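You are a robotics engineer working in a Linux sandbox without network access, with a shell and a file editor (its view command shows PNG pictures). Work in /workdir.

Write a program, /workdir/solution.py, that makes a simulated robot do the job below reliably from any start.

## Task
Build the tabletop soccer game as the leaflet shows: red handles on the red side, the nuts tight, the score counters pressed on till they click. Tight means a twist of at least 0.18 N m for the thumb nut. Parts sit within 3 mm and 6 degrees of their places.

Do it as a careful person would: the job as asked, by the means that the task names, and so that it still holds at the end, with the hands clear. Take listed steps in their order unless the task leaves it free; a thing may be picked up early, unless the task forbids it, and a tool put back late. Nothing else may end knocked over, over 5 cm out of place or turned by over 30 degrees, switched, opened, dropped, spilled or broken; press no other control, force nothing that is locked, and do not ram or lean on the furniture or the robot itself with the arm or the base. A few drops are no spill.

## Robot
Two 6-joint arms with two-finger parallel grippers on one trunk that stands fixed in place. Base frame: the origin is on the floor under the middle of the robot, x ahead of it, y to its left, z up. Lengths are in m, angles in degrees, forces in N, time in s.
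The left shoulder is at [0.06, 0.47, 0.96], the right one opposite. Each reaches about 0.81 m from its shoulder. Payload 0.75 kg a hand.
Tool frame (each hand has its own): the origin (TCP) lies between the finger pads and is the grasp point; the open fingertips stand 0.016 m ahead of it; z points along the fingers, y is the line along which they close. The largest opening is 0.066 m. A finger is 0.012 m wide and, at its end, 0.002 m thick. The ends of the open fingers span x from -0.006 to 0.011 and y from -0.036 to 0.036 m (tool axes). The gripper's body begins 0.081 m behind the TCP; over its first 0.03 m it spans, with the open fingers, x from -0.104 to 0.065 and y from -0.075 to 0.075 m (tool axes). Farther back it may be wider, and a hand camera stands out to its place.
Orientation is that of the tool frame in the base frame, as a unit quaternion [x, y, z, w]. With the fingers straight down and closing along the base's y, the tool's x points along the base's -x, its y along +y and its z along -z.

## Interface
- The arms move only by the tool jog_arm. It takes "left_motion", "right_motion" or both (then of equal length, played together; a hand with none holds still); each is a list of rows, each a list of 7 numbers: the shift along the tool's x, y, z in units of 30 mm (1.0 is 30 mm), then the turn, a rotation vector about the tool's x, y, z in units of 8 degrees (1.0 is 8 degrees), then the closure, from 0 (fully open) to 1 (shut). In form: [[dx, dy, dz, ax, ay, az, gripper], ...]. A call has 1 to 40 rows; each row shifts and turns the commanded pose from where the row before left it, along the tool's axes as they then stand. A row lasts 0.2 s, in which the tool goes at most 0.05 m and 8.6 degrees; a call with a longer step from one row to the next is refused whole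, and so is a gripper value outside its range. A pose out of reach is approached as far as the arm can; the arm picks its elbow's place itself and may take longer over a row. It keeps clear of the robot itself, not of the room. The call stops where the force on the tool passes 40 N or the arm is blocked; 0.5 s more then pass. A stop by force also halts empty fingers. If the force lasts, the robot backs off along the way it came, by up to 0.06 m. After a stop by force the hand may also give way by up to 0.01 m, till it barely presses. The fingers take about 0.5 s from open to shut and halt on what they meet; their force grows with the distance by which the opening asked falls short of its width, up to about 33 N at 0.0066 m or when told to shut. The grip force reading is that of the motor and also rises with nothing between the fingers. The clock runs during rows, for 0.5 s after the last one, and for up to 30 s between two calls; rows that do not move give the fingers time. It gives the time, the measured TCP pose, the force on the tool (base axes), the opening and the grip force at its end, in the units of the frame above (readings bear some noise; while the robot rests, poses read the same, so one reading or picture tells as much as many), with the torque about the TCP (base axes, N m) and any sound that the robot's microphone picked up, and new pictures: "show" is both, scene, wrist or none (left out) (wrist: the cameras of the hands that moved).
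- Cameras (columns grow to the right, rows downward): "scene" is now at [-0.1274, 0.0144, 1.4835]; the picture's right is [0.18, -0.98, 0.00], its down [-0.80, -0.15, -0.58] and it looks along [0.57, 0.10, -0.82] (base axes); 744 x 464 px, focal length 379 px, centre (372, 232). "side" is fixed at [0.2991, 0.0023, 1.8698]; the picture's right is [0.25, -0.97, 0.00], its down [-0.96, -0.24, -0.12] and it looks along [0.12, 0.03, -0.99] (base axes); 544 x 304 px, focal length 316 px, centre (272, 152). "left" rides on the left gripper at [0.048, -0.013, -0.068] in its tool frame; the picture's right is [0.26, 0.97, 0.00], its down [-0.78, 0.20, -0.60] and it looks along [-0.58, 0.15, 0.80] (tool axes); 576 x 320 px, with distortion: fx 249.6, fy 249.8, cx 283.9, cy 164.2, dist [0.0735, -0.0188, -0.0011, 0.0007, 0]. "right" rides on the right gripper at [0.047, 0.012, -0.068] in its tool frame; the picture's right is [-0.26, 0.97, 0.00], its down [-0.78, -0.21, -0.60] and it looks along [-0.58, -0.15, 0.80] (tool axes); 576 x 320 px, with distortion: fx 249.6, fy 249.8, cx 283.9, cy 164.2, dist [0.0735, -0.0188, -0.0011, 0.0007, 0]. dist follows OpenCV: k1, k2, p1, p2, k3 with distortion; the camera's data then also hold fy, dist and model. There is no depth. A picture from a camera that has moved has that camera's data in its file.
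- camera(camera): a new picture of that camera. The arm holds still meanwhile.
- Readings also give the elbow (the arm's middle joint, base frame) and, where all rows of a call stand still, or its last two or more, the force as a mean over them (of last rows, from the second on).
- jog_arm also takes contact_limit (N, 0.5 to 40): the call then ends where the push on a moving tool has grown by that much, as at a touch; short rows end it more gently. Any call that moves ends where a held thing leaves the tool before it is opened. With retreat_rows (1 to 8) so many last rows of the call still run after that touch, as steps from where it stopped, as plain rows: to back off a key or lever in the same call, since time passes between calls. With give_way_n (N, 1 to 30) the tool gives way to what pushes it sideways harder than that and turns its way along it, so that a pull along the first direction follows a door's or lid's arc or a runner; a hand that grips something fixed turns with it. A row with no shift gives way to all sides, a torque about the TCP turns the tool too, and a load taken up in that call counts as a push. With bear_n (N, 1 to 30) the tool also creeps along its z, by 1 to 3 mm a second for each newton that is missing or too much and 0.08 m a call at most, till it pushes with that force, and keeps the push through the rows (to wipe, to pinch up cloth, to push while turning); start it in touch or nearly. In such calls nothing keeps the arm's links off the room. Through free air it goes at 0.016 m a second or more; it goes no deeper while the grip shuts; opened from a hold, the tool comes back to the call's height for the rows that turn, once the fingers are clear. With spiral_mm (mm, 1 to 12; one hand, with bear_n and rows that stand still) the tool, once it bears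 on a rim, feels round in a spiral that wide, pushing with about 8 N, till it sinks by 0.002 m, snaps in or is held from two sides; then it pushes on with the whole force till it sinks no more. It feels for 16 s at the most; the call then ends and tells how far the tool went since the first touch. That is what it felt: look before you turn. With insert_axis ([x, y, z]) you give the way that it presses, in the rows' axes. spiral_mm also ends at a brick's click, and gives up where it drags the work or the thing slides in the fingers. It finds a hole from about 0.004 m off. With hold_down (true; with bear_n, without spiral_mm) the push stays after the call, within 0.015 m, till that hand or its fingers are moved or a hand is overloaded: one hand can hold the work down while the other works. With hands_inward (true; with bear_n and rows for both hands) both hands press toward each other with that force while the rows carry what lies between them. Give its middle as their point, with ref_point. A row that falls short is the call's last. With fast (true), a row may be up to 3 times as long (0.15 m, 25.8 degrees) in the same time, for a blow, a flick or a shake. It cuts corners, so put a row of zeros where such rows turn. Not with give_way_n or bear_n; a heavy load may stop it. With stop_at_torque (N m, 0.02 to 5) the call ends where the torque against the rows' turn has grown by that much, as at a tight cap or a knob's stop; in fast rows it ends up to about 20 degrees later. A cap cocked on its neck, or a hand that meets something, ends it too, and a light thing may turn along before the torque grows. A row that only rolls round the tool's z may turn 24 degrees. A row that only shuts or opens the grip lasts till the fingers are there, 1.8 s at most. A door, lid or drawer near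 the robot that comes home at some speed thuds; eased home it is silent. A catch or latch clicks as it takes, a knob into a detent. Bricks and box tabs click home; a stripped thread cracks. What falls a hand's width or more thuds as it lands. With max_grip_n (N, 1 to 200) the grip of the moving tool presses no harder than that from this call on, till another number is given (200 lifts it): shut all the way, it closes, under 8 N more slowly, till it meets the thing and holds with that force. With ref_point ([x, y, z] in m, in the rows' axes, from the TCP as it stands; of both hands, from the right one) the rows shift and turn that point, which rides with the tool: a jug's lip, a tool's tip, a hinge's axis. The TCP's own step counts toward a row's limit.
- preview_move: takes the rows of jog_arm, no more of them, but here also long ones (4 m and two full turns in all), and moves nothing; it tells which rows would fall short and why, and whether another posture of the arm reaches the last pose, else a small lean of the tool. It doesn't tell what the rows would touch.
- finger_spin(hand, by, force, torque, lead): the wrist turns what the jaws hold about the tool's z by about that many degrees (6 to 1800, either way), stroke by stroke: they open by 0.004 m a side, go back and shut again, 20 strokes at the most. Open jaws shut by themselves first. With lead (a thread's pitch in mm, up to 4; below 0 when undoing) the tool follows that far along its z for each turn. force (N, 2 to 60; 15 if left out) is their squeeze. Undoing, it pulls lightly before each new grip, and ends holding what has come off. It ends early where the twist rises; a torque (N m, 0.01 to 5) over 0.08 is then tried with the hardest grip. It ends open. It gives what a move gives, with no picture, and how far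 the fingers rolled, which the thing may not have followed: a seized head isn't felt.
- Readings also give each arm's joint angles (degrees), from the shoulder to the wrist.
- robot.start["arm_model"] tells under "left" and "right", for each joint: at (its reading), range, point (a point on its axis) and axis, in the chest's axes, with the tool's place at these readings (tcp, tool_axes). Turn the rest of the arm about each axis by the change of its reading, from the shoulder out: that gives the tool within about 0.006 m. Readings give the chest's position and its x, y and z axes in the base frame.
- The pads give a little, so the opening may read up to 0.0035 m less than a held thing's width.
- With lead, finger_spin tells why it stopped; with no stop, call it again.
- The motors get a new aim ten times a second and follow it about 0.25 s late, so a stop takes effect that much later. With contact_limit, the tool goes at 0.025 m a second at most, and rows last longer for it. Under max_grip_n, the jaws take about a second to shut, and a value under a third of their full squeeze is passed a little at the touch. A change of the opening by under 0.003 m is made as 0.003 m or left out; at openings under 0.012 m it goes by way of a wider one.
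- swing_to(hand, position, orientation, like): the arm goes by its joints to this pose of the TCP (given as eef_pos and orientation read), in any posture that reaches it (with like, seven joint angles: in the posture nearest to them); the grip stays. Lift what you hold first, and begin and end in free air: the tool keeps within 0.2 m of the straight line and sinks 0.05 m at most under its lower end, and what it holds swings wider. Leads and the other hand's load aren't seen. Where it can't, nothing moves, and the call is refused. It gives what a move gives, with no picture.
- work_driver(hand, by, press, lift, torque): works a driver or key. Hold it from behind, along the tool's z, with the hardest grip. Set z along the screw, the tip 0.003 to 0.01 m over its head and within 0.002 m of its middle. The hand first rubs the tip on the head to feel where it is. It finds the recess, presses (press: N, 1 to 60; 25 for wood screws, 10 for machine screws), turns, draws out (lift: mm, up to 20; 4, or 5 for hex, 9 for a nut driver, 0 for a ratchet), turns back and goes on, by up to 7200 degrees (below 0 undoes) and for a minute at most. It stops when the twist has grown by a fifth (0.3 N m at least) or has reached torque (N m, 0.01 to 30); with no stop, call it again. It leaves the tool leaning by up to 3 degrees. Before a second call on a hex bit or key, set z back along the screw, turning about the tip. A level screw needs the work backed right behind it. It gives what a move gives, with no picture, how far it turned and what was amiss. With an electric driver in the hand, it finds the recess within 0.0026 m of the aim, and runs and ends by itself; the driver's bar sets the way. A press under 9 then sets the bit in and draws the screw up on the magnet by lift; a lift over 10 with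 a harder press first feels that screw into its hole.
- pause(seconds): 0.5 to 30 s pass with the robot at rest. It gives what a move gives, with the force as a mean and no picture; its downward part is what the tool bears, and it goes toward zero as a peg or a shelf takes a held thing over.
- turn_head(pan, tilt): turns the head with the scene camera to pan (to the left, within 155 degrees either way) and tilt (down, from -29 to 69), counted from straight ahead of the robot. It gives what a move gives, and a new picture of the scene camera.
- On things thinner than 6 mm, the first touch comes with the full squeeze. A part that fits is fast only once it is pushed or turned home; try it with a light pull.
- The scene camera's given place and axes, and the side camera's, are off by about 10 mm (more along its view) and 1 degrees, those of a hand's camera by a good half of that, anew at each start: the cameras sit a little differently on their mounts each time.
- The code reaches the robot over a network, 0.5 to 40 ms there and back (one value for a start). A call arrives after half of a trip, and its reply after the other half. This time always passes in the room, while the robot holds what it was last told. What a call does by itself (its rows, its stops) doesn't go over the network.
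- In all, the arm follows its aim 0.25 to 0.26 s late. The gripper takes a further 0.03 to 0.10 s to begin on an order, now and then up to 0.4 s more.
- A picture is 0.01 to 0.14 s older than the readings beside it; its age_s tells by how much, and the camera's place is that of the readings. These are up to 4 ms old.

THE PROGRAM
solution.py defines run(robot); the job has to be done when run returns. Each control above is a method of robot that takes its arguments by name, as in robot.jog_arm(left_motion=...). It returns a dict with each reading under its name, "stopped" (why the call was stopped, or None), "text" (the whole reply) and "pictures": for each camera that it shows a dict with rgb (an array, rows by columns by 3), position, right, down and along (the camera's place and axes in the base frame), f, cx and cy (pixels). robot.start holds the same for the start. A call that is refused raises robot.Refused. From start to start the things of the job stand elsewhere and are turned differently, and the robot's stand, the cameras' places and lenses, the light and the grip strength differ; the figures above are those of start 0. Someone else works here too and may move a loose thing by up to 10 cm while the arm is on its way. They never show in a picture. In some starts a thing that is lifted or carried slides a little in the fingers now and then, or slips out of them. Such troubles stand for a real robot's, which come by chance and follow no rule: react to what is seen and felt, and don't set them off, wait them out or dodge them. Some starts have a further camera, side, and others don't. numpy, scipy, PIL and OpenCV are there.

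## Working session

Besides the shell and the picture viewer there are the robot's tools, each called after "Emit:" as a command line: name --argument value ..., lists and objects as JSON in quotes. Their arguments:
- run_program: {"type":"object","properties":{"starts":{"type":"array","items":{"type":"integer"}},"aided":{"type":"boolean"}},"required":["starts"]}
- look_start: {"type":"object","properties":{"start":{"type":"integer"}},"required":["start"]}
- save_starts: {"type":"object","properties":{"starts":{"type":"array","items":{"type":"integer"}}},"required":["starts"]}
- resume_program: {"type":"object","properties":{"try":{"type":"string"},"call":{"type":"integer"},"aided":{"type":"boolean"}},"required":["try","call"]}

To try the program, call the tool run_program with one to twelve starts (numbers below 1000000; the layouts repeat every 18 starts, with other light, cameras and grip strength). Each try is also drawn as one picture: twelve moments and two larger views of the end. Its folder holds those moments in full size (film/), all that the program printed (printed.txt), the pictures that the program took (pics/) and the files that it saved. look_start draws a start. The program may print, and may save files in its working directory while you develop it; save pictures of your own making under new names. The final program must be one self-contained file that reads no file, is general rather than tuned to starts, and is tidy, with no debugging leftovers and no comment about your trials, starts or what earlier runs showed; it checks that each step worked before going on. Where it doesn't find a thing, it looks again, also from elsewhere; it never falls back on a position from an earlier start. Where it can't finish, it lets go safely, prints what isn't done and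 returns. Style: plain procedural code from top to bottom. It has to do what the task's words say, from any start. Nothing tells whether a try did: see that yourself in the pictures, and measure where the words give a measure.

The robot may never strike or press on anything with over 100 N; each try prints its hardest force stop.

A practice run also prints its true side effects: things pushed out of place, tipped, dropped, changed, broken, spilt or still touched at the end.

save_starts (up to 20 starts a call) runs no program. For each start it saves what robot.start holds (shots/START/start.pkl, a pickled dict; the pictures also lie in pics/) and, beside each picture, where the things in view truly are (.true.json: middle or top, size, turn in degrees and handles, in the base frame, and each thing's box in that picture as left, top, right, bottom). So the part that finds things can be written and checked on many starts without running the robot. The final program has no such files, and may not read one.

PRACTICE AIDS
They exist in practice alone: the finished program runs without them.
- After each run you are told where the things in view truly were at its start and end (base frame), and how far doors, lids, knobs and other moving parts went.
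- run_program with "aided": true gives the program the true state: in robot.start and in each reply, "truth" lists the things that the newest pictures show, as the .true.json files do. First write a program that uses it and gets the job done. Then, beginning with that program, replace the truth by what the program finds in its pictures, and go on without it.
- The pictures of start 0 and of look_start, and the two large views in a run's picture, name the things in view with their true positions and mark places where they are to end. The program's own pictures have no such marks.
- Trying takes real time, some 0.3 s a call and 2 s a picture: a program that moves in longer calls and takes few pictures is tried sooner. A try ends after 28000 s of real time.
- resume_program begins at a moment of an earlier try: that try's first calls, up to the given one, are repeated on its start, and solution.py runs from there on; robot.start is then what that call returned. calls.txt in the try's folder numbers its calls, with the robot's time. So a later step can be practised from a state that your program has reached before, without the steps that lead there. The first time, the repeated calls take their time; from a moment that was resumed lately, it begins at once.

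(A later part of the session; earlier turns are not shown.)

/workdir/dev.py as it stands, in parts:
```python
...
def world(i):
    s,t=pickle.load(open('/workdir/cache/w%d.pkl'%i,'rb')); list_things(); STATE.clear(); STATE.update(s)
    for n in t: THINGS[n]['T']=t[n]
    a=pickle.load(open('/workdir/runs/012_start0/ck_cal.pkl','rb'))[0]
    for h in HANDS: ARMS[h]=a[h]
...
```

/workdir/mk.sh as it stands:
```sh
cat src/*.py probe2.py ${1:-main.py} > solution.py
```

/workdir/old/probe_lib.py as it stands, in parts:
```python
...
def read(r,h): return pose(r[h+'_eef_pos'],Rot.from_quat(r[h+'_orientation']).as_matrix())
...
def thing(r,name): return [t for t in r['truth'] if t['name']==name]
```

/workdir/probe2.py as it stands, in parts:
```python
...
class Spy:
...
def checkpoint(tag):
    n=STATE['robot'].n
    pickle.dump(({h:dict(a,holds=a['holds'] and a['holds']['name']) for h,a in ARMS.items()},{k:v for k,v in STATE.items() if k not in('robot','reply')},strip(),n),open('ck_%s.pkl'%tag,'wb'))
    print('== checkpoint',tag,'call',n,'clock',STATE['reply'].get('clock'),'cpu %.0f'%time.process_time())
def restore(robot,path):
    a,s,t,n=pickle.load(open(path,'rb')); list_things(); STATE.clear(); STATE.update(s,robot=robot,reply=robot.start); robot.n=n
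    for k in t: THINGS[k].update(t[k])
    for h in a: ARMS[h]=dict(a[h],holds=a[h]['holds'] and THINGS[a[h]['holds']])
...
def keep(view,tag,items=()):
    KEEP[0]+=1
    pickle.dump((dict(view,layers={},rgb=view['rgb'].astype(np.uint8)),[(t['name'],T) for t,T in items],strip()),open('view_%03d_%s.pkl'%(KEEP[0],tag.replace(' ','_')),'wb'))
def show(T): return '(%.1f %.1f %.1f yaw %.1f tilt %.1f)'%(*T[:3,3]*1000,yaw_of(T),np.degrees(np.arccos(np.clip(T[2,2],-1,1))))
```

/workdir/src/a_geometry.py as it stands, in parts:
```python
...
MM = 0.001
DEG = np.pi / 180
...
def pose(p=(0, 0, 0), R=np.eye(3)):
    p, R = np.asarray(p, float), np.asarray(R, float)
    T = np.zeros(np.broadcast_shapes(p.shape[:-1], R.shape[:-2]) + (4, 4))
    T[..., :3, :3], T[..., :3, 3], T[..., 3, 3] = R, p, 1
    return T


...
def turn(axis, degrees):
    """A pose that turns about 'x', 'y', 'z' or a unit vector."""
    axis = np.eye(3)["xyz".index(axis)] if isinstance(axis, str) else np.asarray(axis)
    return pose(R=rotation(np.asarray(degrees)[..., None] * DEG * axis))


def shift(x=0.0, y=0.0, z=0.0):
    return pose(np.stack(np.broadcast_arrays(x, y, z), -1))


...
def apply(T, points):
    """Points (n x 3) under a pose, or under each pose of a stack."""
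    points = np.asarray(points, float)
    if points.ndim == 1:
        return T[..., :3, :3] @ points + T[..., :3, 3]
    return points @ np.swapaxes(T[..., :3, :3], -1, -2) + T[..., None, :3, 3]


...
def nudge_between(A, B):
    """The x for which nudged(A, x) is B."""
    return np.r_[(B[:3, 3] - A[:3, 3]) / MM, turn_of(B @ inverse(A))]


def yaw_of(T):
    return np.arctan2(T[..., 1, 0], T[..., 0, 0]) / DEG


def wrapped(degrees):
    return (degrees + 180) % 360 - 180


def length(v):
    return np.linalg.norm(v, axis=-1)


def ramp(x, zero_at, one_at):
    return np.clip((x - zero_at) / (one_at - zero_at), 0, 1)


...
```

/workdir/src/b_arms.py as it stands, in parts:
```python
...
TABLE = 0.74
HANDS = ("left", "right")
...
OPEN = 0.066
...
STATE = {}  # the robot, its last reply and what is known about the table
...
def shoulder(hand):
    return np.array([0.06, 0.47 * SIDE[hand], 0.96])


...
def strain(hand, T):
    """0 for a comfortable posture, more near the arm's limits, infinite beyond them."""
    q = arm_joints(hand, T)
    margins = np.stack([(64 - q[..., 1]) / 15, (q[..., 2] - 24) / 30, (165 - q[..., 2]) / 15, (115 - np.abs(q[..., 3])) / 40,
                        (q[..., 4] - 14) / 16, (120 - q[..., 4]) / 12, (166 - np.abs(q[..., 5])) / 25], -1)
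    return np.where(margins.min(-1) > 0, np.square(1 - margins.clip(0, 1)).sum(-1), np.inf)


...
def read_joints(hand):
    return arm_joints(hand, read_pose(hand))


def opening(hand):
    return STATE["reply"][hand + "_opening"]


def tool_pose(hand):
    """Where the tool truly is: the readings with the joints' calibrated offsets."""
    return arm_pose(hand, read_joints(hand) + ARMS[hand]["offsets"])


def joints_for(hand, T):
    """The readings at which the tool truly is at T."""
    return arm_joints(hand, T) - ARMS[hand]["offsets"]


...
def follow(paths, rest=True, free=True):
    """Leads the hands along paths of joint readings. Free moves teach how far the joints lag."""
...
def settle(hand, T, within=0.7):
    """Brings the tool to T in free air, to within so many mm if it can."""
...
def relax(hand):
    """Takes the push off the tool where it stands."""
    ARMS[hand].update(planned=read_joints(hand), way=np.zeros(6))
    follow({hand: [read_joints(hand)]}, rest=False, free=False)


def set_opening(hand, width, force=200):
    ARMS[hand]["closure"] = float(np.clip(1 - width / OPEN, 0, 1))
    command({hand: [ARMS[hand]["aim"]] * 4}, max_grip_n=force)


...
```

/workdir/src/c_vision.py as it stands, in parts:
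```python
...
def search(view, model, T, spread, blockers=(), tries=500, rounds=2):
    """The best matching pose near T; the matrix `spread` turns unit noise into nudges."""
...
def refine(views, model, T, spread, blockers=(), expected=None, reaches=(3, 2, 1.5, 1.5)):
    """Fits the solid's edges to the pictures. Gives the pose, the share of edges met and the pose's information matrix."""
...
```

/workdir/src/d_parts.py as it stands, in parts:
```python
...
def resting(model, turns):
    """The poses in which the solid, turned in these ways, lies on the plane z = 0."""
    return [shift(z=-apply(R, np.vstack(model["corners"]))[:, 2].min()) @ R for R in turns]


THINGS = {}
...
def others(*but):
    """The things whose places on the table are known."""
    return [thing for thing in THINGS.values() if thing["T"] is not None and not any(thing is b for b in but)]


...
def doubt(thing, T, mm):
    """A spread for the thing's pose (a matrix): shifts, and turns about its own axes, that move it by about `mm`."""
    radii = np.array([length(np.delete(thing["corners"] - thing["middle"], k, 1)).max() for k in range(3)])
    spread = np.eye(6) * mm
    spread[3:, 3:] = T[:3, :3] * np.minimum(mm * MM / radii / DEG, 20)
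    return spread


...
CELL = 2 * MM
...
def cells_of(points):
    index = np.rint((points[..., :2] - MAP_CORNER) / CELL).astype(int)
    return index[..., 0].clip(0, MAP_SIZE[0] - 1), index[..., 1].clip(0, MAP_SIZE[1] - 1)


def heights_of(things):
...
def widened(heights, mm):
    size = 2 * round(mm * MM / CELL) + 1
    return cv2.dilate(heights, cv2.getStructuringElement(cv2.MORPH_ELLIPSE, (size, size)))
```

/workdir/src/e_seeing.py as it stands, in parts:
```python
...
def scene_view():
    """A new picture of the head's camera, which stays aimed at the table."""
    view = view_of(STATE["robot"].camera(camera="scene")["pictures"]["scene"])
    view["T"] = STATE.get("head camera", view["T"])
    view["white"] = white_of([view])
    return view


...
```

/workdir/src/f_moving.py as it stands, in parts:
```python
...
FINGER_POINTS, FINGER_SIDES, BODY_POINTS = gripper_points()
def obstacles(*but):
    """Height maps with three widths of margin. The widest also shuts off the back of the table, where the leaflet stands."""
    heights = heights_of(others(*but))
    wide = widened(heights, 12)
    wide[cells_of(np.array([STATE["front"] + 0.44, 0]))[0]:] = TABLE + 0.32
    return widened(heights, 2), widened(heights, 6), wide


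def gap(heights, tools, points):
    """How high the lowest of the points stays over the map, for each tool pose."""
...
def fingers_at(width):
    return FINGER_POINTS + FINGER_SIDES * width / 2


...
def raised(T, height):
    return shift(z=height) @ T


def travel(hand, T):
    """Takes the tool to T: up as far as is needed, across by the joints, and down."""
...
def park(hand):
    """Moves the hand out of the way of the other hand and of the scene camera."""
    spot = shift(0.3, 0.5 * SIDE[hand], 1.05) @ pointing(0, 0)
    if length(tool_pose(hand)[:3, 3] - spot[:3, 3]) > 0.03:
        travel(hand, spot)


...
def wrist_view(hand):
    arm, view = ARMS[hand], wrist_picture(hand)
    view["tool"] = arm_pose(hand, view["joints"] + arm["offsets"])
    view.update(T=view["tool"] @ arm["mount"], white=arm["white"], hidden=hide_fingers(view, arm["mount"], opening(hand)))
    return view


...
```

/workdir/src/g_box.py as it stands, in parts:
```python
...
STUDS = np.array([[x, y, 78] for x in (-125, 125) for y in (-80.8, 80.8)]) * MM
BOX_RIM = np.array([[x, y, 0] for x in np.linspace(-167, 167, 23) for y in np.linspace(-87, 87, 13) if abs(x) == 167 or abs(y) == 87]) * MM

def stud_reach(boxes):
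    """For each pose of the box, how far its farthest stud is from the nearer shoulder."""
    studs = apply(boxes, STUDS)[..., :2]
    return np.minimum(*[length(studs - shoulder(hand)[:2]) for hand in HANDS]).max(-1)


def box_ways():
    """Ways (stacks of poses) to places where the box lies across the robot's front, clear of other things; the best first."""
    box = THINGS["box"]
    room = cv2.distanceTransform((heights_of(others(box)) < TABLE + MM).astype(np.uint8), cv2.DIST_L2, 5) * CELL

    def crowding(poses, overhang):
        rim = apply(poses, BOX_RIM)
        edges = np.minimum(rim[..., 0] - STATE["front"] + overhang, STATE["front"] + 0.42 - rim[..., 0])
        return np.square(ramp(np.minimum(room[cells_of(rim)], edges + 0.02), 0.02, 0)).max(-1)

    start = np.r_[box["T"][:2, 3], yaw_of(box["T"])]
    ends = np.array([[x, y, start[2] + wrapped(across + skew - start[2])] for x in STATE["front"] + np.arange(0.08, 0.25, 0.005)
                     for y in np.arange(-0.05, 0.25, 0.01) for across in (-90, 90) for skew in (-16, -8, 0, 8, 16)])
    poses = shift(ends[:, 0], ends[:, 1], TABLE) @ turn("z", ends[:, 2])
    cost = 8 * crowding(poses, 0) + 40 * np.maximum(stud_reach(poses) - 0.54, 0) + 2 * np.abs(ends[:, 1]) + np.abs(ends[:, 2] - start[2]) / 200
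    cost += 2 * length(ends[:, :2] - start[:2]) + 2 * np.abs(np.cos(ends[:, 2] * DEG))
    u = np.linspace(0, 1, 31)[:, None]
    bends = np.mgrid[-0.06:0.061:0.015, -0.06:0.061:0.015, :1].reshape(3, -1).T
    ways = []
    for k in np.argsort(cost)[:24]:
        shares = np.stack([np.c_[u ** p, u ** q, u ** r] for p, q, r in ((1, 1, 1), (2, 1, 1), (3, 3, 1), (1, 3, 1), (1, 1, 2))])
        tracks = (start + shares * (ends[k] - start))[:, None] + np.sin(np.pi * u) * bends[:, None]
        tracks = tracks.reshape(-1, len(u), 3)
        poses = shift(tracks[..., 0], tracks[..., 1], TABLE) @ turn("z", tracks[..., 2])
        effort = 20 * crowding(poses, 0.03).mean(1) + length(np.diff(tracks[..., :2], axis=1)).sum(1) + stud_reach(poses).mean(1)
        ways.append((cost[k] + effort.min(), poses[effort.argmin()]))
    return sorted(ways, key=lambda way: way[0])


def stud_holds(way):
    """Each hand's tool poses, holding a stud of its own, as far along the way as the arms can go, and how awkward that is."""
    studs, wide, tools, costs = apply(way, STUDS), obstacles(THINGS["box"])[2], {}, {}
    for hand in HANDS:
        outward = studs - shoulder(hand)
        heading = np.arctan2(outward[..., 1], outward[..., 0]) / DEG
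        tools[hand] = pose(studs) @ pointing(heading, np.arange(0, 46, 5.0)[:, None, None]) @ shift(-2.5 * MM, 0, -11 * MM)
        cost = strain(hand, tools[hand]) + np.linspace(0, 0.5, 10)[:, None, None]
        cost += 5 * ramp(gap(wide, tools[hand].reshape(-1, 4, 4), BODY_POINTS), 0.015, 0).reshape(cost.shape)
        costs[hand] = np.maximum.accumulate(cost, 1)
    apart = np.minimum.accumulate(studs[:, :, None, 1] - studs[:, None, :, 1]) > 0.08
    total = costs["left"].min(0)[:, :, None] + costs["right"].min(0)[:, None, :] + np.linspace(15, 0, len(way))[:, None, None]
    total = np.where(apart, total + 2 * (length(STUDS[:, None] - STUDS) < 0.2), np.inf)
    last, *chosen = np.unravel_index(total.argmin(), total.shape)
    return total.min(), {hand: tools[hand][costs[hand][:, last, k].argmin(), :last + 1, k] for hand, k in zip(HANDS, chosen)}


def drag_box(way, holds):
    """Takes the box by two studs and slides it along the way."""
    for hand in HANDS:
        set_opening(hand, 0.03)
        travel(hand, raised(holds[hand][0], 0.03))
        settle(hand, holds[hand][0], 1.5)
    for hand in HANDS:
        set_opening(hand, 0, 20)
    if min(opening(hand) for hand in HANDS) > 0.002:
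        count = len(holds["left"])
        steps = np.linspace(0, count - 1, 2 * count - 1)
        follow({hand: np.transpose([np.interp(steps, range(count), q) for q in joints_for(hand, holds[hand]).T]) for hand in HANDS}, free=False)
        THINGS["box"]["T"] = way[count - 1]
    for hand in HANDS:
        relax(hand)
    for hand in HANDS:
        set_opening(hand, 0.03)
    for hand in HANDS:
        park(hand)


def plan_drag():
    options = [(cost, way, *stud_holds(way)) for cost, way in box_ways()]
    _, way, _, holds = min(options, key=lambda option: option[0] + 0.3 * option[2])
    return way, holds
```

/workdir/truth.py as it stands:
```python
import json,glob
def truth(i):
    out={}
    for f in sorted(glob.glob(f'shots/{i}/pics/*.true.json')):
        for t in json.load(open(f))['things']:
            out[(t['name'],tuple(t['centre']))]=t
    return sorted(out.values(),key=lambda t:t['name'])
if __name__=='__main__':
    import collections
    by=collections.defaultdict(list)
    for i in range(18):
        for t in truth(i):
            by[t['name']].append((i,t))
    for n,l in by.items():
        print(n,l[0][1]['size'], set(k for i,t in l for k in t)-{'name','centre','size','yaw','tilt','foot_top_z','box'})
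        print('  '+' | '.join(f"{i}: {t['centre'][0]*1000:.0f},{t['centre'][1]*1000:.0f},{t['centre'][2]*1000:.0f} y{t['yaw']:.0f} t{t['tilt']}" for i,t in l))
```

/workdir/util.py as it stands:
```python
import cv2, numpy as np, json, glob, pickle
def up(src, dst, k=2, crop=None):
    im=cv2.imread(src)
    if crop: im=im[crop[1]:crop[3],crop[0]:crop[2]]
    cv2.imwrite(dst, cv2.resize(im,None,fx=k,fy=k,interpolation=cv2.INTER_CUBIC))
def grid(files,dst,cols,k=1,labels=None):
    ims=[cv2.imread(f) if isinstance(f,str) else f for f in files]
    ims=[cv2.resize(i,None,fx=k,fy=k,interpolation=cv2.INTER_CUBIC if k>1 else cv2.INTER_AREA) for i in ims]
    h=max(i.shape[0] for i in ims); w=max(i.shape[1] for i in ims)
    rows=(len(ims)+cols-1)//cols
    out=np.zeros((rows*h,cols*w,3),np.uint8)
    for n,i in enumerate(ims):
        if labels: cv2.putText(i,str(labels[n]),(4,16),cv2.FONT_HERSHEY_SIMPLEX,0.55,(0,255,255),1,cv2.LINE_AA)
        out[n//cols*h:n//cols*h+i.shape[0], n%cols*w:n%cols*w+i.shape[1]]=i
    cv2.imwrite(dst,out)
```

View /workdir/v/f.png

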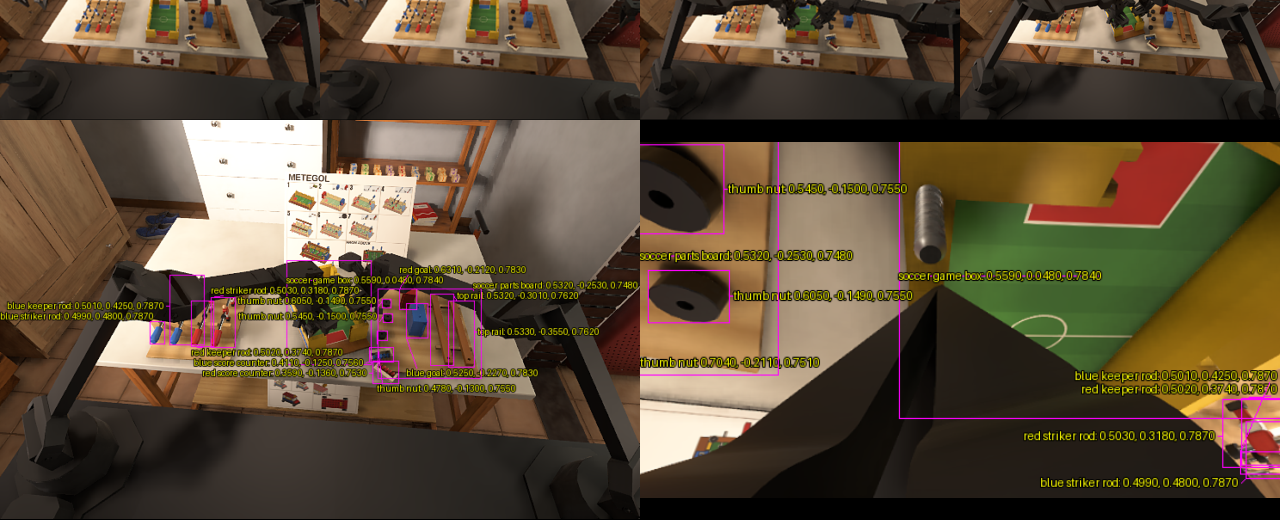

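```bash
cd /workdir && cat > m_box.py <<'EOF'
def run(robot):
    robot=Spy(robot)
    restore(robot,'/workdir/runs/012_start0/ck_cal.pkl')
    THINGS['nut 4']['T']=None
    way,holds=plan_drag(); print(show(way[0]),show(way[-1]),len(holds['left']))
    for hand in HANDS:
        set_opening(hand, 0.03)
        travel(hand, raised(holds[hand][0], 0.03))
        settle(hand, holds[hand][0], 1.5)
    def look(tag):
        for h in HANDS:
            v=wrist_view(h); keep(v,tag+h)
            print(tag,h,nudge_between(tool_pose(h),holds[h][k]),STATE['reply'][h+'_ft_force'],opening(h),STATE['reply'][h+'_grasp_force'])
    k=0; look('open')
    for hand in HANDS:
        set_opening(hand, 0)
    look('shut')
    try:
      for k in range(4,len(holds['left']),4):
        steps=np.linspace(k-4,k,9)[1:]; count=len(holds['left'])
        follow({hand: np.transpose([np.interp(steps, range(count), q) for q in joints_for(hand, holds[hand]).T]) for hand in HANDS}, free=False, rest=False)
        look('k%d'%k)
    except RuntimeError as e: print(e)
    print(show(way[k]))
    for hand in HANDS: relax(hand)
    for hand in HANDS: set_opening(hand, 0.03)
    for hand in HANDS: park(hand)
EOF
sh mk.sh m_box.py
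```

```text
(no output)
```

Emit:
resume_program --try "012_start0" --call 39

```text
start 0: the program ran to its end; ended at 193 s after 38 calls; force stops 0; side effects: none; picture: runs/014_start0/film.png
truly, at the start (base frame, m): soccer game box middle [0.532, 0.03, 0.784], turned 1.0 degrees; red keeper rod middle [0.502, 0.374, 0.787], turned -88.0 degrees; blue striker rod middle [0.499, 0.48, 0.787], turned -88.0 degrees; red striker rod middle [0.503, 0.318, 0.787], turned -88.0 degrees; blue keeper rod middle [0.501, 0.425, 0.787], turned -88.0 degrees; red goal middle [0.631, -0.212, 0.783], turned 84.0 degrees; top rail middle [0.532, -0.301, 0.762], turned 1.0 degrees; blue goal middle [0.525, -0.227, 0.783], turned -89.0 degrees; top rail middle [0.533, -0.355, 0.762], turned 1.0 degrees; red score counter middle [0.359, -0.136, 0.753], turned -179.0 degrees; thumb nut middle [0.704, -0.211, 0.751], turned -79.0 degrees; thumb nut middle [0.605, -0.149, 0.755], turned -89.0 degrees; blue score counter middle [0.411, -0.125, 0.756], turned 127.0 degrees; thumb nut middle [0.545, -0.15, 0.755], turned -89.0 degrees; thumb nut middle [0.478, -0.13, 0.755], turned 53.0 degrees; soccer parts board middle [0.532, -0.253, 0.748], turned -89.0 degrees
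truly, at the end (base frame, m): soccer game box middle [0.577, 0.061, 0.784], turned 33.0 degrees; red keeper rod middle [0.502, 0.374, 0.787], turned -88.0 degrees; blue striker rod middle [0.499, 0.48, 0.787], turned -88.0 degrees; red striker rod middle [0.503, 0.318, 0.787], turned -88.0 degrees; blue keeper rod middle [0.501, 0.425, 0.787], turned -88.0 degrees; red goal middle [0.631, -0.212, 0.783], turned 84.0 degrees; top rail middle [0.532, -0.301, 0.762], turned 1.0 degrees; blue goal middle [0.525, -0.227, 0.783], turned -89.0 degrees; top rail middle [0.533, -0.355, 0.762], turned 1.0 degrees; red score counter middle [0.359, -0.136, 0.753], turned -179.0 degrees; thumb nut middle [0.704, -0.211, 0.751], turned -79.0 degrees; thumb nut middle [0.605, -0.149, 0.755], turned -89.0 degrees; blue score counter middle [0.411, -0.125, 0.756], turned 127.0 degrees; thumb nut middle [0.545, -0.15, 0.755], turned -89.0 degrees; thumb nut middle [0.478, -0.13, 0.755], turned 53.0 degrees; rod rack middle [0.505, 0.399, 0.772], turned -88.0 degrees
(535.7 27.6 740.0 yaw 0.3 tilt 0.0) (483.0 80.0 740.0 yaw 74.0 tilt 0.0) 25
open left [0.41 0.62 0.74 0.1  0.1  0.03] [1.6, -1.3, -0.3] 0.0299 0.1
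open right [-0.1  -0.16  1.21 -0.08  0.14 -0.08] [1.7, 2.2, 0.5] 0.0299 0.1
shut left [ 0.59  0.43  0.42 -0.    0.15 -0.07] [-2.5, 1.6, 0.3] 0.005 33.6
shut right [ 0.05  0.86  1.03  0.27 -0.07 -0.06] [0.7, 1.8, 0.4] 0.005 32.9
k4 left [-5.24 -5.34  0.61 -0.24  0.23 -0.48] [-4.0, 7.5, 0.1] 0.005 33.0
k4 right [ 9.19 -4.27  2.39  0.59 -1.27 -0.94] [-14.2, -9.2, 4.2] 0.005 33.0
k8 left [-13.87 -14.26   0.66  -0.36   0.14  -6.38] [3.9, 12.2, 0.7] 0.005 33.0
k8 right [14.65 -7.89  2.49  1.11 -0.66 -3.68] [-22.7, -14.4, 2.4] 0.005 33.2
k12 left [-27.93 -28.78   0.84  -0.55   0.02 -10.57] [8.5, 17.8, 0.0] 0.005 32.9
k12 right [ 18.67 -12.19   2.94   1.37  -0.58  -5.33] [-18.4, -7.9, 10.4] 0.005 32.9
k16 left [-8.71 -9.51  1.37 -0.6   0.31 -2.22] [-3.5, 14.5, 0.1] 0.005 33.0
k16 right [ 4.46  1.05  4.11  0.77 -0.65 -0.84] [-14.2, -11.5, 2.1] 0.005 33.0
k20 left [-24.45 -22.56   0.97  -0.58   0.3   -7.62] [-0.7, 24.6, 0.9] 0.005 33.2
k20 right [ 3.18  4.17  4.15  0.94 -0.49 -2.26] [-19.8, -20.1, 2.7] 0.005 32.6
k24 left [-44.5  -39.18  -0.27  -1.07   0.38 -11.83] [1.3, 28.1, 1.0] 0.005 32.9
k24 right [-1.95  9.91  4.2   0.96 -0.8  -1.8 ] [-18.5, -22.5, 2.8] 0.005 33.3
(520.0 80.9 740.0 yaw 59.3 tilt 0.0)
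```

```bash
cd /workdir
python3 - <<'EOF'
s=open('src/g_box.py').read()
s=s.replace('''def stud_reach(boxes):
    """For each pose of the box, how far its farthest stud is from the nearer shoulder."""
    studs = apply(boxes, STUDS)[..., :2]
    return np.minimum(*[length(studs - shoulder(hand)[:2]) for hand in HANDS]).max(-1)
''','''def stud_distances(boxes):
    """For each hand, pose of the box and stud: how far the stud is from the shoulder."""
    return np.array([length((apply(boxes, STUDS) - shoulder(hand))[..., :2]) for hand in HANDS])
''')
s=s.replace('''    cost = 8 * crowding(poses, 0) + 40 * np.maximum(stud_reach(poses) - 0.54, 0) + 2 * np.abs(ends[:, 1]) + np.abs(ends[:, 2] - start[2]) / 200
    cost += 2 * length(ends[:, :2] - start[:2]) + 2 * np.abs(np.cos(ends[:, 2] * DEG))
''','''    cost = 8 * crowding(poses, 0) + 40 * np.maximum(stud_distances(poses).min(0).max(-1) - 0.54, 0) + 2 * np.abs(ends[:, 1])
    cost += 2 * length(ends[:, :2] - start[:2]) + np.abs(ends[:, 2] - start[2]) / 200 + 2 * np.abs(np.cos(ends[:, 2] * DEG))
''')
s=s.replace('''        effort = 20 * crowding(poses, 0.03).mean(1) + length(np.diff(tracks[..., :2], axis=1)).sum(1) + stud_reach(poses).mean(1)
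''','''        left, right = stud_distances(poses).max(2)
        stretch = np.maximum(left, right[:, ::-1]).min(1)
        effort = 20 * crowding(poses, 0.04).mean(1) + 3 * length(np.diff(tracks[..., :2], axis=1)).sum(1) + 2 * ramp(stretch, 0.64, 0.74)
''')
s=s.replace("total + 2 * (length(STUDS[:, None] - STUDS) < 0.2)","total + 50 * (0.3 - length(STUDS[:, None] - STUDS))")
a=s.index('    for hand in HANDS:\n        set_opening(hand, 0, 20)'); b=s.index('    for hand in HANDS:\n        relax(hand)')
s=s[:a]+'''    for hand in HANDS:
        set_opening(hand, 0)
    lead = {hand: np.zeros(6) for hand in HANDS}
    for k in [*range(1, len(holds["left"])), -1, -1]:
        if min(opening(hand) for hand in HANDS) < 0.002:
            break
        wanted = {hand: joints_for(hand, holds[hand][k]) for hand in HANDS}
        follow({hand: [wanted[hand] + lead[hand]] for hand in HANDS}, rest=False, free=False)
        for hand in HANDS:
            lead[hand][0] = np.clip(0.8 * (lead[hand] + wanted[hand] - read_joints(hand))[0], -6, 6)
        THINGS["box"]["T"] = way[:len(holds["left"])][k]
'''+s[b:]
s=s.replace('''    """Takes the box by two studs and slides it along the way."""''','''    """Takes the box by two studs and slides it along the way. The shoulders' swing is soft, so its command is made to lead."""''')
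open('src/g_box.py','w').write(s)
EOF
cat > t_box.py <<'EOF'
from dev import *
for i in range(18):
    world(i); t0=time.time()
    if i in (0,3,10,17): THINGS["nut 4"]["T"]=None
    if i==4: THINGS["red counter"]["T"]=None
    way,holds=plan_drag()
    room = cv2.distanceTransform((heights_of(others(THINGS['box'])) < TABLE + MM).astype(np.uint8), cv2.DIST_L2, 5) * CELL
    print(i,way[-1][:2,3]*1000,'%.0f->%.0f'%(yaw_of(way[0]),yaw_of(way[-1])),'reach %.3f'%stud_distances(way[-1]).min(0).max(),[round(np.degrees(np.arccos(min(1,-h[0,2,2])))) for h in holds.values()],len(holds['left']),'sep %.2f'%length(holds['left'][0,:3,3]-holds['right'][0,:3,3]),'room %.0f'%(room[cells_of(apply(way,BOX_RIM))].min()*1000),'%.1fs'%(time.time()-t0))
EOF
python3 t_box.py
cat > m_box.py <<'EOF'
def run(robot):
    robot=Spy(robot)
    restore(robot,'/workdir/runs/012_start0/ck_cal.pkl')
    THINGS['nut 4']['T']=None
    for k in range(2):
        way,holds=plan_drag(); print(show(way[0]),show(way[-1]),len(holds['left']))
        if k and length(way[-1][:2,3]-way[0][:2,3])<.015 and abs(wrapped(yaw_of(way[0])-yaw_of(way[-1])))<9: break
        _f=follow; n=[0]
        def f(paths,**k):
            _f(paths,**k)
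            if len(paths)==2:
                n[0]+=1; j=min(n[0],len(holds['left'])-1)
                if n[0]%4==0: print(j,*[(nudge_between(tool_pose(h),holds[h][j])[:3].round(),STATE['reply'][h+'_ft_force']) for h in HANDS])
        globals()['follow']=f
        drag_box(way,holds); globals()['follow']=_f
        v=scene_view(); box=THINGS['box']; sp=doubt(box,box['T'],6)
        T,s=search(v,box['model'],box['T'],sp); T,met,_=refine([v],box['model'],T,sp); print('want',show(box['T']),'seen',show(T),s,met)
        box['T']=shift(*T[:2,3],TABLE)@turn('z',yaw_of(T))
    checkpoint('box')
EOF
sh mk.sh m_box.py
```

```text
0 [479.  80.] 1->74 reach 0.616 [30, 15] 28 sep 0.30 room 16 1.8s
1 [442.  30.] -90->-98 reach 0.581 [10, 0] 31 sep 0.30 room 16 1.9s
2 [396.  80.] -169->-98 reach 0.575 [5, 5] 31 sep 0.30 room 10 2.5s
3 [396.  40.] -4->82 reach 0.547 [25, 0] 31 sep 0.29 room 18 2.3s
4 [369.  30.] -86->-90 reach 0.541 [15, 0] 31 sep 0.30 room 26 1.9s
5 [333. 150.] -85->-90 reach 0.569 [0, 5] 31 sep 0.30 room 22 1.9s
6 [371. 210.] -85->-90 reach 0.549 [0, 20] 31 sep 0.30 room 20 1.9s
7 [331. 170.] -94->-90 reach 0.552 [0, 5] 31 sep 0.30 room 22 2.1s
8 [377.  20.] 154->90 reach 0.540 [0, 15] 31 sep 0.30 room 18 1.8s
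9 [417. 120.] -96->-90 reach 0.639 [10, 15] 31 sep 0.30 room 18 1.8s
10 [417.  20.] -99->-90 reach 0.570 [0, 25] 31 sep 0.30 room 22 2.0s
11 [379.  50.] -176->-90 reach 0.562 [20, 5] 31 sep 0.30 room 8 1.8s
12 [369.  40.] 9->90 reach 0.548 [15, 0] 31 sep 0.30 room 15 1.8s
13 [419.  70.] -145->-90 reach 0.605 [5, 15] 31 sep 0.30 room 18 1.8s
14 [383.  90.] -90->-106 reach 0.555 [0, 0] 31 sep 0.30 room 11 2.0s
15 [369.  30.] -168->-90 reach 0.541 [20, 0] 31 sep 0.29 room 3 2.7s
16 [346.  50.] 173->-90 reach 0.539 [10, 0] 31 sep 0.30 room 19 2.8s
17 [462.  90.] -91->-106 reach 0.610 [25, 10] 31 sep 0.30 room 17 2.2s
```

Emit:
resume_program --try "012_start0" --call 39

```text
start 0: the program ran to its end; ended at 251 s after 88 calls; force stops 0; side effects: none; picture: runs/015_start0/film.png
truly, at the start (base frame, m): soccer game box middle [0.532, 0.03, 0.784], turned 1.0 degrees; red keeper rod middle [0.502, 0.374, 0.787], turned -88.0 degrees; blue striker rod middle [0.499, 0.48, 0.787], turned -88.0 degrees; red striker rod middle [0.503, 0.318, 0.787], turned -88.0 degrees; blue keeper rod middle [0.501, 0.425, 0.787], turned -88.0 degrees; red goal middle [0.631, -0.212, 0.783], turned 84.0 degrees; top rail middle [0.532, -0.301, 0.762], turned 1.0 degrees; blue goal middle [0.525, -0.227, 0.783], turned -89.0 degrees; top rail middle [0.533, -0.355, 0.762], turned 1.0 degrees; red score counter middle [0.359, -0.136, 0.753], turned -179.0 degrees; thumb nut middle [0.704, -0.211, 0.751], turned -79.0 degrees; thumb nut middle [0.605, -0.149, 0.755], turned -89.0 degrees; blue score counter middle [0.411, -0.125, 0.756], turned 127.0 degrees; thumb nut middle [0.545, -0.15, 0.755], turned -89.0 degrees; thumb nut middle [0.478, -0.13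, 0.755], turned 53.0 degrees; soccer parts board middle [0.532, -0.253, 0.748], turned -89.0 degrees
truly, at the end (base frame, m): soccer game box middle [0.479, 0.08, 0.784], turned 74.0 degrees; red keeper rod middle [0.502, 0.374, 0.787], turned -88.0 degrees; blue striker rod middle [0.499, 0.48, 0.787], turned -88.0 degrees; red striker rod middle [0.503, 0.318, 0.787], turned -88.0 degrees; blue keeper rod middle [0.501, 0.425, 0.787], turned -88.0 degrees; red goal middle [0.631, -0.212, 0.783], turned 84.0 degrees; top rail middle [0.532, -0.301, 0.762], turned 1.0 degrees; blue goal middle [0.525, -0.227, 0.783], turned -89.0 degrees; top rail middle [0.533, -0.355, 0.762], turned 1.0 degrees; red score counter middle [0.359, -0.136, 0.753], turned -179.0 degrees; thumb nut middle [0.704, -0.211, 0.751], turned -79.0 degrees; thumb nut middle [0.605, -0.149, 0.755], turned -89.0 degrees; blue score counter middle [0.411, -0.124, 0.756], turned 111.0 degrees; thumb nut middle [0.545, -0.15, 0.755], turned -89.0 degrees; thumb nut middle [0.478, -0.13, 0.755], turned 53.0 degrees; rod rack middle [0.505, 0.399, 0.772], turned -88.0 degrees
(535.7 27.6 740.0 yaw 0.3 tilt 0.0) (483.0 80.0 740.0 yaw 74.0 tilt 0.0) 21
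4 (array([2., 2., 2.]), [12.0, -8.9, -3.1]) (array([ 2., -1.,  1.]), [-8.7, -5.4, 2.8])
8 (array([0., 2., 2.]), [12.2, -8.7, -3.6]) (array([ 1., -0.,  1.]), [-8.8, -3.7, 2.0])
12 (array([-1.,  1.,  2.]), [10.7, -7.5, -3.7]) (array([ 3., -1.,  1.]), [-7.7, -4.1, 2.0])
16 (array([-1.,  0.,  1.]), [8.8, -5.6, -4.6]) (array([ 2., -1.,  2.]), [-10.9, -5.9, 0.6])
20 (array([-2., -0.,  1.]), [9.5, -4.5, -0.3]) (array([ 3., -1.,  3.]), [-11.9, -6.4, 1.6])
want (539.5 82.1 740.0 yaw 49.4 tilt 0.0) seen (537.3 80.9 741.6 yaw 47.9 tilt 0.1) 0.69618154 0.8913480885311871
(537.3 80.9 740.0 yaw 47.9 tilt 0.0) (483.0 80.0 740.0 yaw 74.0 tilt 0.0) 31
4 (array([ 2., -1., -0.]), [-14.2, 7.9, 0.4]) (array([4., 0., 0.]), [-10.8, -7.6, 1.9])
8 (array([ 1., -1., -0.]), [7.4, -1.2, -1.5]) (array([4., 1., 1.]), [-13.4, -8.9, 2.3])
12 (array([-3., -1., -0.]), [14.6, -6.2, 0.5]) (array([3., 1., 0.]), [-12.4, -7.7, 2.5])
16 (array([-2., -2., -0.]), [14.2, -2.6, -0.4]) (array([3., 0., 0.]), [-11.7, -7.7, 3.8])
20 (array([-1., -1., -0.]), [11.5, -3.2, 0.3]) (array([1., 1., 1.]), [9.3, 9.4, -2.0])
24 (array([-2., -0., -0.]), [10.7, -2.8, -0.3]) (array([0., 2., 1.]), [6.0, 3.6, -5.4])
28 (array([-3., -1., -1.]), [10.6, -3.5, 0.5]) (array([1., 2., 1.]), [9.3, 7.5, -1.5])
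30 (array([-1., -1., -0.]), [8.6, -3.6, -0.5]) (array([1., 2., 1.]), [-4.3, -4.4, 3.4])
want (483.0 80.0 740.0 yaw 74.0 tilt 0.0) seen (482.9 78.4 741.0 yaw 73.2 tilt 0.3) 0.70495003 0.8809523809523809
== checkpoint box call 127 clock 251.4 cpu 7
```

```bash
cd /workdir
cat > src/h_planning.py <<'EOF'


# ---------------------------------------------------------------- ways to hold the parts, and where they belong

X, Y, Z = np.eye(3)
HOP_COST = 2.5


def fan(centre, closing, approach, leans, width, depth, extra=0.0):
    """Grasps (tool pose, width, cost) that close through `centre`, leaning about that line, with the tips `depth` mm past it."""
    frame = pose(np.array(centre) * MM, np.c_[np.cross(closing, approach), closing, approach])
    tools = frame @ turn("y", np.array(leans))[:, None] @ turn("z", np.array([0, 180])) @ shift(-2.5 * MM, 0, (depth - 16) * MM)
    return [(G, width * MM, extra) for G in tools.reshape(-1, 4, 4)]


def grasps_of(thing):
    kind, some, every = thing["kind"], range(-50, 51, 10), range(0, 360, 10)
    if kind == "goal":
        grasps = fan((19, 0, 60), X, -Z, some, 38, 9)
        for s in (1, -1):
            grasps += fan((19, s * 33, 45), X, -s * Y, some, 38, 7, 0.5) + fan((19, s * 33, 12), X, Z, some, 38, 5, 1)
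            grasps += fan((6, s * 35.5, 25), Y, X, some, 9, 6, 1)
    elif kind == "rod":
        middle = 0 if "striker" in thing["name"] else -29
        grasps = [g for R in turn("y", np.arange(-105, 106, 15))[:, :3, :3] for lean in range(-30, 31, 10)
                  for g in fan((0, middle - lean / 5, 0), R @ X, R @ -Z, [lean], 8, 4)]
    elif kind == "rail":
        grasps = [g for x in (0, 25, 50, 75) for g in fan((x, 0, 6), Y, -Z, some, 20, 3, (x / 60) ** 2)]
        grasps += fan((0, 3, 6), Z, -Y, some, 12, 3)
    elif kind == "nut":
        grasps = fan((0, 0, 9.5), Y, -Z, every, 27, 5) + fan((0, 0, 9.5), Y, -Z, every, 27, 1.5, 0.7)
    else:
        grasps = fan((0, 0, 12), Y, -Z, every, 60, 3.5, 0.7) + fan((0, 0, 7), X, -Z, some, 16, 4)
    return [np.array(column) for column in zip(*grasps)]


def symmetries_of(thing):
    """The poses that leave the part looking the same."""
    turns = turn("z", np.arange(0, 360, dict(nut=15, rail=180, counter=180).get(thing["kind"], 360)))
    return np.vstack([turns, turns @ shift(z=12 * MM) @ turn("x", 180)]) if thing["kind"] == "rail" else turns


def seats_of(thing):
    """Where the leaflet puts such a part, in the box's frame."""
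    kind, red = thing["kind"], thing["name"].startswith("red")
    if kind == "rail":
        return [shift(0, y, 66.4 * MM) for y in STUDS[:2, 1]]
    if kind == "nut":
        return [shift(x, y, 78.4 * MM) for x, y, _ in STUDS]
    if kind == "rod":
        return [turn("z", 0 if red else 180) @ shift((32 if "striker" in thing["name"] else -95) * MM, 0, 54.5 * MM)]
    goal = turn("z", 180 if red else 0) @ shift(125 * MM, 0, 8 * MM)
    return [goal if kind == "goal" else goal @ shift(21 * MM, 0, 64 * MM)]


# ---------------------------------------------------------------- choosing a hand, a grasp and a place to set down

def awkwardness(hand, tools, width, maps):
    """For each tool pose the arm's strain, the hand's lean and the nearness of things; infinite where it can't be had."""
    steep, cant = -tools[:, 2, 2], np.abs(tools[:, 2, 1])
    cost = np.full(len(tools), np.inf)
    k = (steep > 0.4) & (cant < 0.75)
    cost[k] = strain(hand, tools[k]) + 2 * (1 - steep[k]) + (cant[k] / 0.45) ** 2
    k = np.isfinite(cost)
    cost[k] += np.interp(gap(maps[2], tools[k], BODY_POINTS), [-0.005, 0.003, 0.015], [100, 2, 0])
    k = cost < 20
    fingers = fingers_at(min(width + 0.008, OPEN))
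    cost[k] += np.interp(gap(maps[0], tools[k], fingers), [-0.012, -0.003, 0.001], [12, 4, 0])
    cost[k] += ramp(gap(maps[1], tools[k], fingers), 0, -0.003)
    return np.where(cost < 20, cost, np.inf)


def grasp_costs(hand, thing, poses, maps):
    """For each pose of the part and each grasp: the cost, and the part's equivalent pose at which it is least."""
    grasps, widths, _ = grasps_of(thing)
    variants = poses[:, None] @ symmetries_of(thing)
    cost = np.zeros(variants.shape[:2] + widths.shape)
    for width in np.unique(widths):
        for first in range(0, len(poses), 10):
            tools = variants[first:first + 10, :, None] @ grasps[widths == width]
            cost[first:first + 10, :, widths == width] = awkwardness(hand, tools.reshape(-1, 4, 4), width, maps).reshape(tools.shape[:3])
    return cost.min(1), cost.argmin(1), variants


def rest_places(thing, maps):
    """Level spots with room for the part: the poses to let go at, the poses it then comes to rest in, and their costs."""
    kind, box, level = thing["kind"], THINGS["box"]["T"], np.eye(4)
    turns = dict(goal=[level, turn("x", 86), turn("x", -86)], rod=[turn("y", 90), turn("y", -90)], rail=[level],
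                 nut=[level, turn("y", 90)], counter=[level, turn("y", 90)])[kind]
    spots = apply(box, np.mgrid[-20:21, -20:21, :1].reshape(3, -1).T * 0.027)
    spots = spots[(np.abs(spots[:, 0] - STATE["front"] - 0.19) < 0.16) & (np.abs(spots[:, 1] - box[1, 3]) < 0.4)]
    lowest = -widened(-heights_of(others(thing)), 2)
    yaws = turn("z", yaw_of(box) + np.arange(0, 30 if kind == "nut" else 360, 30))
    places = []
    for rank, rest in enumerate(resting(thing["model"], turns)):
        rest = shift(*-apply(rest, thing["middle"])[:2]) @ rest
        size = np.abs(apply(rest, thing["corners"])).max(0) * [1, 1, 0]
        footprint = np.mgrid[-1:1:(size[0] // 0.006 + 2) * 1j, -1:1:(size[1] // 0.006 + 2) * 1j, :1].reshape(3, -1).T * size
        frames = (pose(spots)[:, None] @ yaws).reshape(-1, 4, 4)
        top = -gap(maps[1], frames, footprint)
        good = (top + gap(-lowest, frames, 0.4 * footprint) * 0 - lowest[cells_of(apply(frames, 0.4 * footprint))].min(1) < 2 * MM)
        good &= apply(frames, footprint)[..., 0].min(1) > STATE["front"] + 0.01
        frames, top = frames[good], top[good]
        cost = 0.5 * (top - lowest[cells_of(apply(frames, footprint))].min(1) > 3 * MM) + 0.5 * (rank > 0)
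        appeal = np.abs(frames[:, 1, 3]) + frames[:, 0, 3] - 2 * top + np.random.default_rng(0).exponential(0.15, len(top))
        for k in np.argsort(appeal)[:(25 if kind == "nut" else 90) // (1 + (rank > 0))]:
            T = raised(frames[k], top[k]) @ rest
            places.append((T, T, cost[k]))
            if kind == "rail":
                places.append((raised(T, 9 * MM) @ turn("x", 45), T, cost[k] + 1))
    return places


def plan_hop(thing, seats):
    """The first hop on the easiest way to one of the seats: its cost to the end, hand, grasp, and the part's pose before and after."""
    maps, (grasps, widths, extra) = obstacles(thing), grasps_of(thing)
    places = [(THINGS["box"]["T"] @ seat, None, 0.0) for seat in seats]
    for with_rests in (False, True):
        if with_rests:
            places += rest_places(thing, maps)
        ends = np.array([place[0] for place in places])
        setting = {hand: grasp_costs(hand, thing, ends, maps) for hand in HANDS}
        first = {hand: grasp_costs(hand, thing, thing["T"][None], maps) for hand in HANDS}
        after = [next((j for j, other in enumerate(places) if other[0] is place[1]), 0) for place in places]
        to_go = np.where(np.arange(len(places)) < len(seats), 0, np.inf)
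        for _ in range(4):
            onward = {hand: setting[hand][0] + to_go[:, None] + extra for hand in HANDS}
            again = np.min([(setting[hand][0] + onward[hand].min(0)).min(1) for hand in HANDS], 0)[after]
            to_go[len(seats):] = (again + HOP_COST + [place[2] for place in places])[len(seats):]
        total = {hand: first[hand][0][0] + onward[hand] for hand in HANDS}
        hand = min(HANDS, key=lambda hand: total[hand].min())
        k, g = np.unravel_index(total[hand].argmin(), total[hand].shape)
        if total[hand][k, g] < HOP_COST + 0.5:
            break
    (_, spin_before, before), (_, spin_after, later) = first[hand], setting[hand]
    return dict(cost=total[hand][k, g], hand=hand, grasp=grasps[g], width=widths[g], before=before[0, spin_before[0, g]],
                after=later[k, spin_after[k, g]], seat=seats[k] if k < len(seats) else None)
EOF
sed -i 's/good = (top + gap(-lowest, frames, 0.4 \* footprint) \* 0 - lowest\[cells_of(apply(frames, 0.4 \* footprint))\].min(1) < 2 \* MM)/good = top - lowest[cells_of(apply(frames, 0.4 * footprint))].min(1) < 2 * MM/' src/h_planning.py
cat > t_plan.py <<'EOF'
from dev import *
from truth import truth
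ORDER=['red goal','blue goal','red keeper rod','blue keeper rod','red striker rod','blue striker rod','rail 1','rail 2','nut 1','nut 2','nut 3','nut 4','red counter','blue counter']
BAD={0:['nut 4'],1:['red goal'],2:['red goal'],3:['nut 4'],4:['red counter'],10:['nut 4','blue goal'],12:['blue keeper rod'],17:['nut 4','red goal']}
def tilt(T): return round(np.degrees(np.arccos(min(1,-T[2,2]))))
for i in map(int,sys.argv[1:]):
    world(i)
    for n in BAD.get(i,[]): THINGS[n]['T']=None
    for n in ('board','rack'): t=THINGS[n]; t['T']=shift(*t['T'][:2,3],TABLE)@turn('z',yaw_of(t['T']))
    THINGS['box']['T']=plan_drag()[0][-1]; used=[]; out=[]; t0=time.time()
    for n in ORDER:
        t=THINGS[n]
        if t['T'] is None: continue
        s=''
        for hop in range(4):
            seats=[x for x in seats_of(t) if not any(np.allclose(x,u) for u in used)]
            p=plan_hop(t,seats)
            if not np.isfinite(p['cost']): s+=' FAIL'; t['T']=None; break
            s+=' %s%d/%d'%(p['hand'][0].upper(),tilt(p['before']@p['grasp']),tilt(p['after']@p['grasp']))+('(%.1f)'%p['cost'] if hop==0 else '')
            t['T']=p['after']
            if p['seat'] is not None: used.append(p['seat']); t['fitted']=True; break
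            s+='@%d'%round((t['T'][2,3]-TABLE)*1000)
            if t['kind']=='rail' and abs(t['T'][2,2])<.9: t['T']=shift(*t['T'][:2,3],t['T'][2,3]-.009)@turn('z',yaw_of(t['T']))
        out.append(''.join(w[0] for w in n.split())+s)
    print(i,'%.0fs'%(time.time()-t0),' | '.join(out),flush=True)
EOF
(python3 t_plan.py 0 6 14 > /tmp/a.txt 2>&1 & python3 t_plan.py 9 2 13 > /tmp/b.txt 2>&1; wait); cat /tmp/a.txt /tmp/b.txt
```

```text
0 3s rg R21/20(0.5) | bg R10/10(2.6)@88 L0/0 | rkr L30/30(0.8) | bkr L9/0(0.1) | rsr L10/10(0.2) | bsr L11/10(0.1) | r1 R28/20(9.4) | r2 R32/30(10.1) | n1 R2/10(0.1) | n2 R4/20(0.6) | n3 R22/40(4.1)@78 L0/0 | rc R35/50(2.6) | bc R42/50(4.6)@78 L0/0
6 4s rg R30/30(3.1)@39 L0/0 | bg R31/30(0.9) | rkr L9/0(0.1) | bkr L0/0(0.0) | rsr L3/0(0.0) | bsr L1/0(0.0) | r1 R28/46(10.2)@84 L0/0 | r2 R15/0(8.4)@79 L0/0 | n1 FAIL | n2 R2/20(0.2) | n3 R25/40(1.4) | rc L14/10(0.3) | bc R36/60(9.0)
14 7s rg R15/0(2.9)@66 L0/0 | bg R2/0(0.0) | rkr L6/0(0.1) | bkr L13/10(0.1) | rsr L4/0(0.0) | bsr L10/10(0.1) | r1 R14/0(5.9) | r2 R15/10(6.2) | n1 R2/20(0.4) | n2 R13/30(1.3) | n3 R20/30(3.8)@93 L0/0 | n4 R3/10(2.8)@93 L0/0 | rc R44/40(4.2)@93 L0/0 | bc R8/10(11.7)@101 L50/40
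9 5s rg R38/40(4.9)@66 L0/0 | bg R4/0(0.3) | rkr L8/0(0.1) | bkr L11/10(0.2) | rsr L4/0(0.0) | bsr L0/0(0.0) | r1 R32/20(8.6) | r2 R12/0(6.7)@78 L0/0 | n1 R5/20(0.4) | n2 FAIL | n3 R27/30(6.9) | n4 R15/30(3.9)@78 L0/0 | rc R12/10(5.7)@101 L50/40 | bc R5/10(6.1)@101 L50/40
2 6s bg R9/10(0.1) | rkr L9/0(0.1) | bkr L22/20(0.4) | rsr L0/0(0.0) | bsr FAIL | r1 R16/0(5.3) | n1 R13/10(0.1) | n2 R9/20(0.3) | n3 R8/0(2.6)@78 L0/0 | n4 R37/50(4.1)@93 L0/0 | rc R4/10(3.2)@94 L0/0 | bc R37/60(9.5)
13 3s rg FAIL | bg R1/0(0.0) | rkr L8/0(0.1) | bkr L15/18(0.8) | rsr L10/10(0.1) | bsr L2/0(0.0) | r1 R14/0(1.8) | r2 R14/0(5.3)@79 L10/10 | n1 R11/10(0.9) | n2 R11/20(0.9) | n3 FAIL | n4 R13/50(1.6) | rc R7/20(6.0)@82 L50/40 | bc R2/0(0.0)
```

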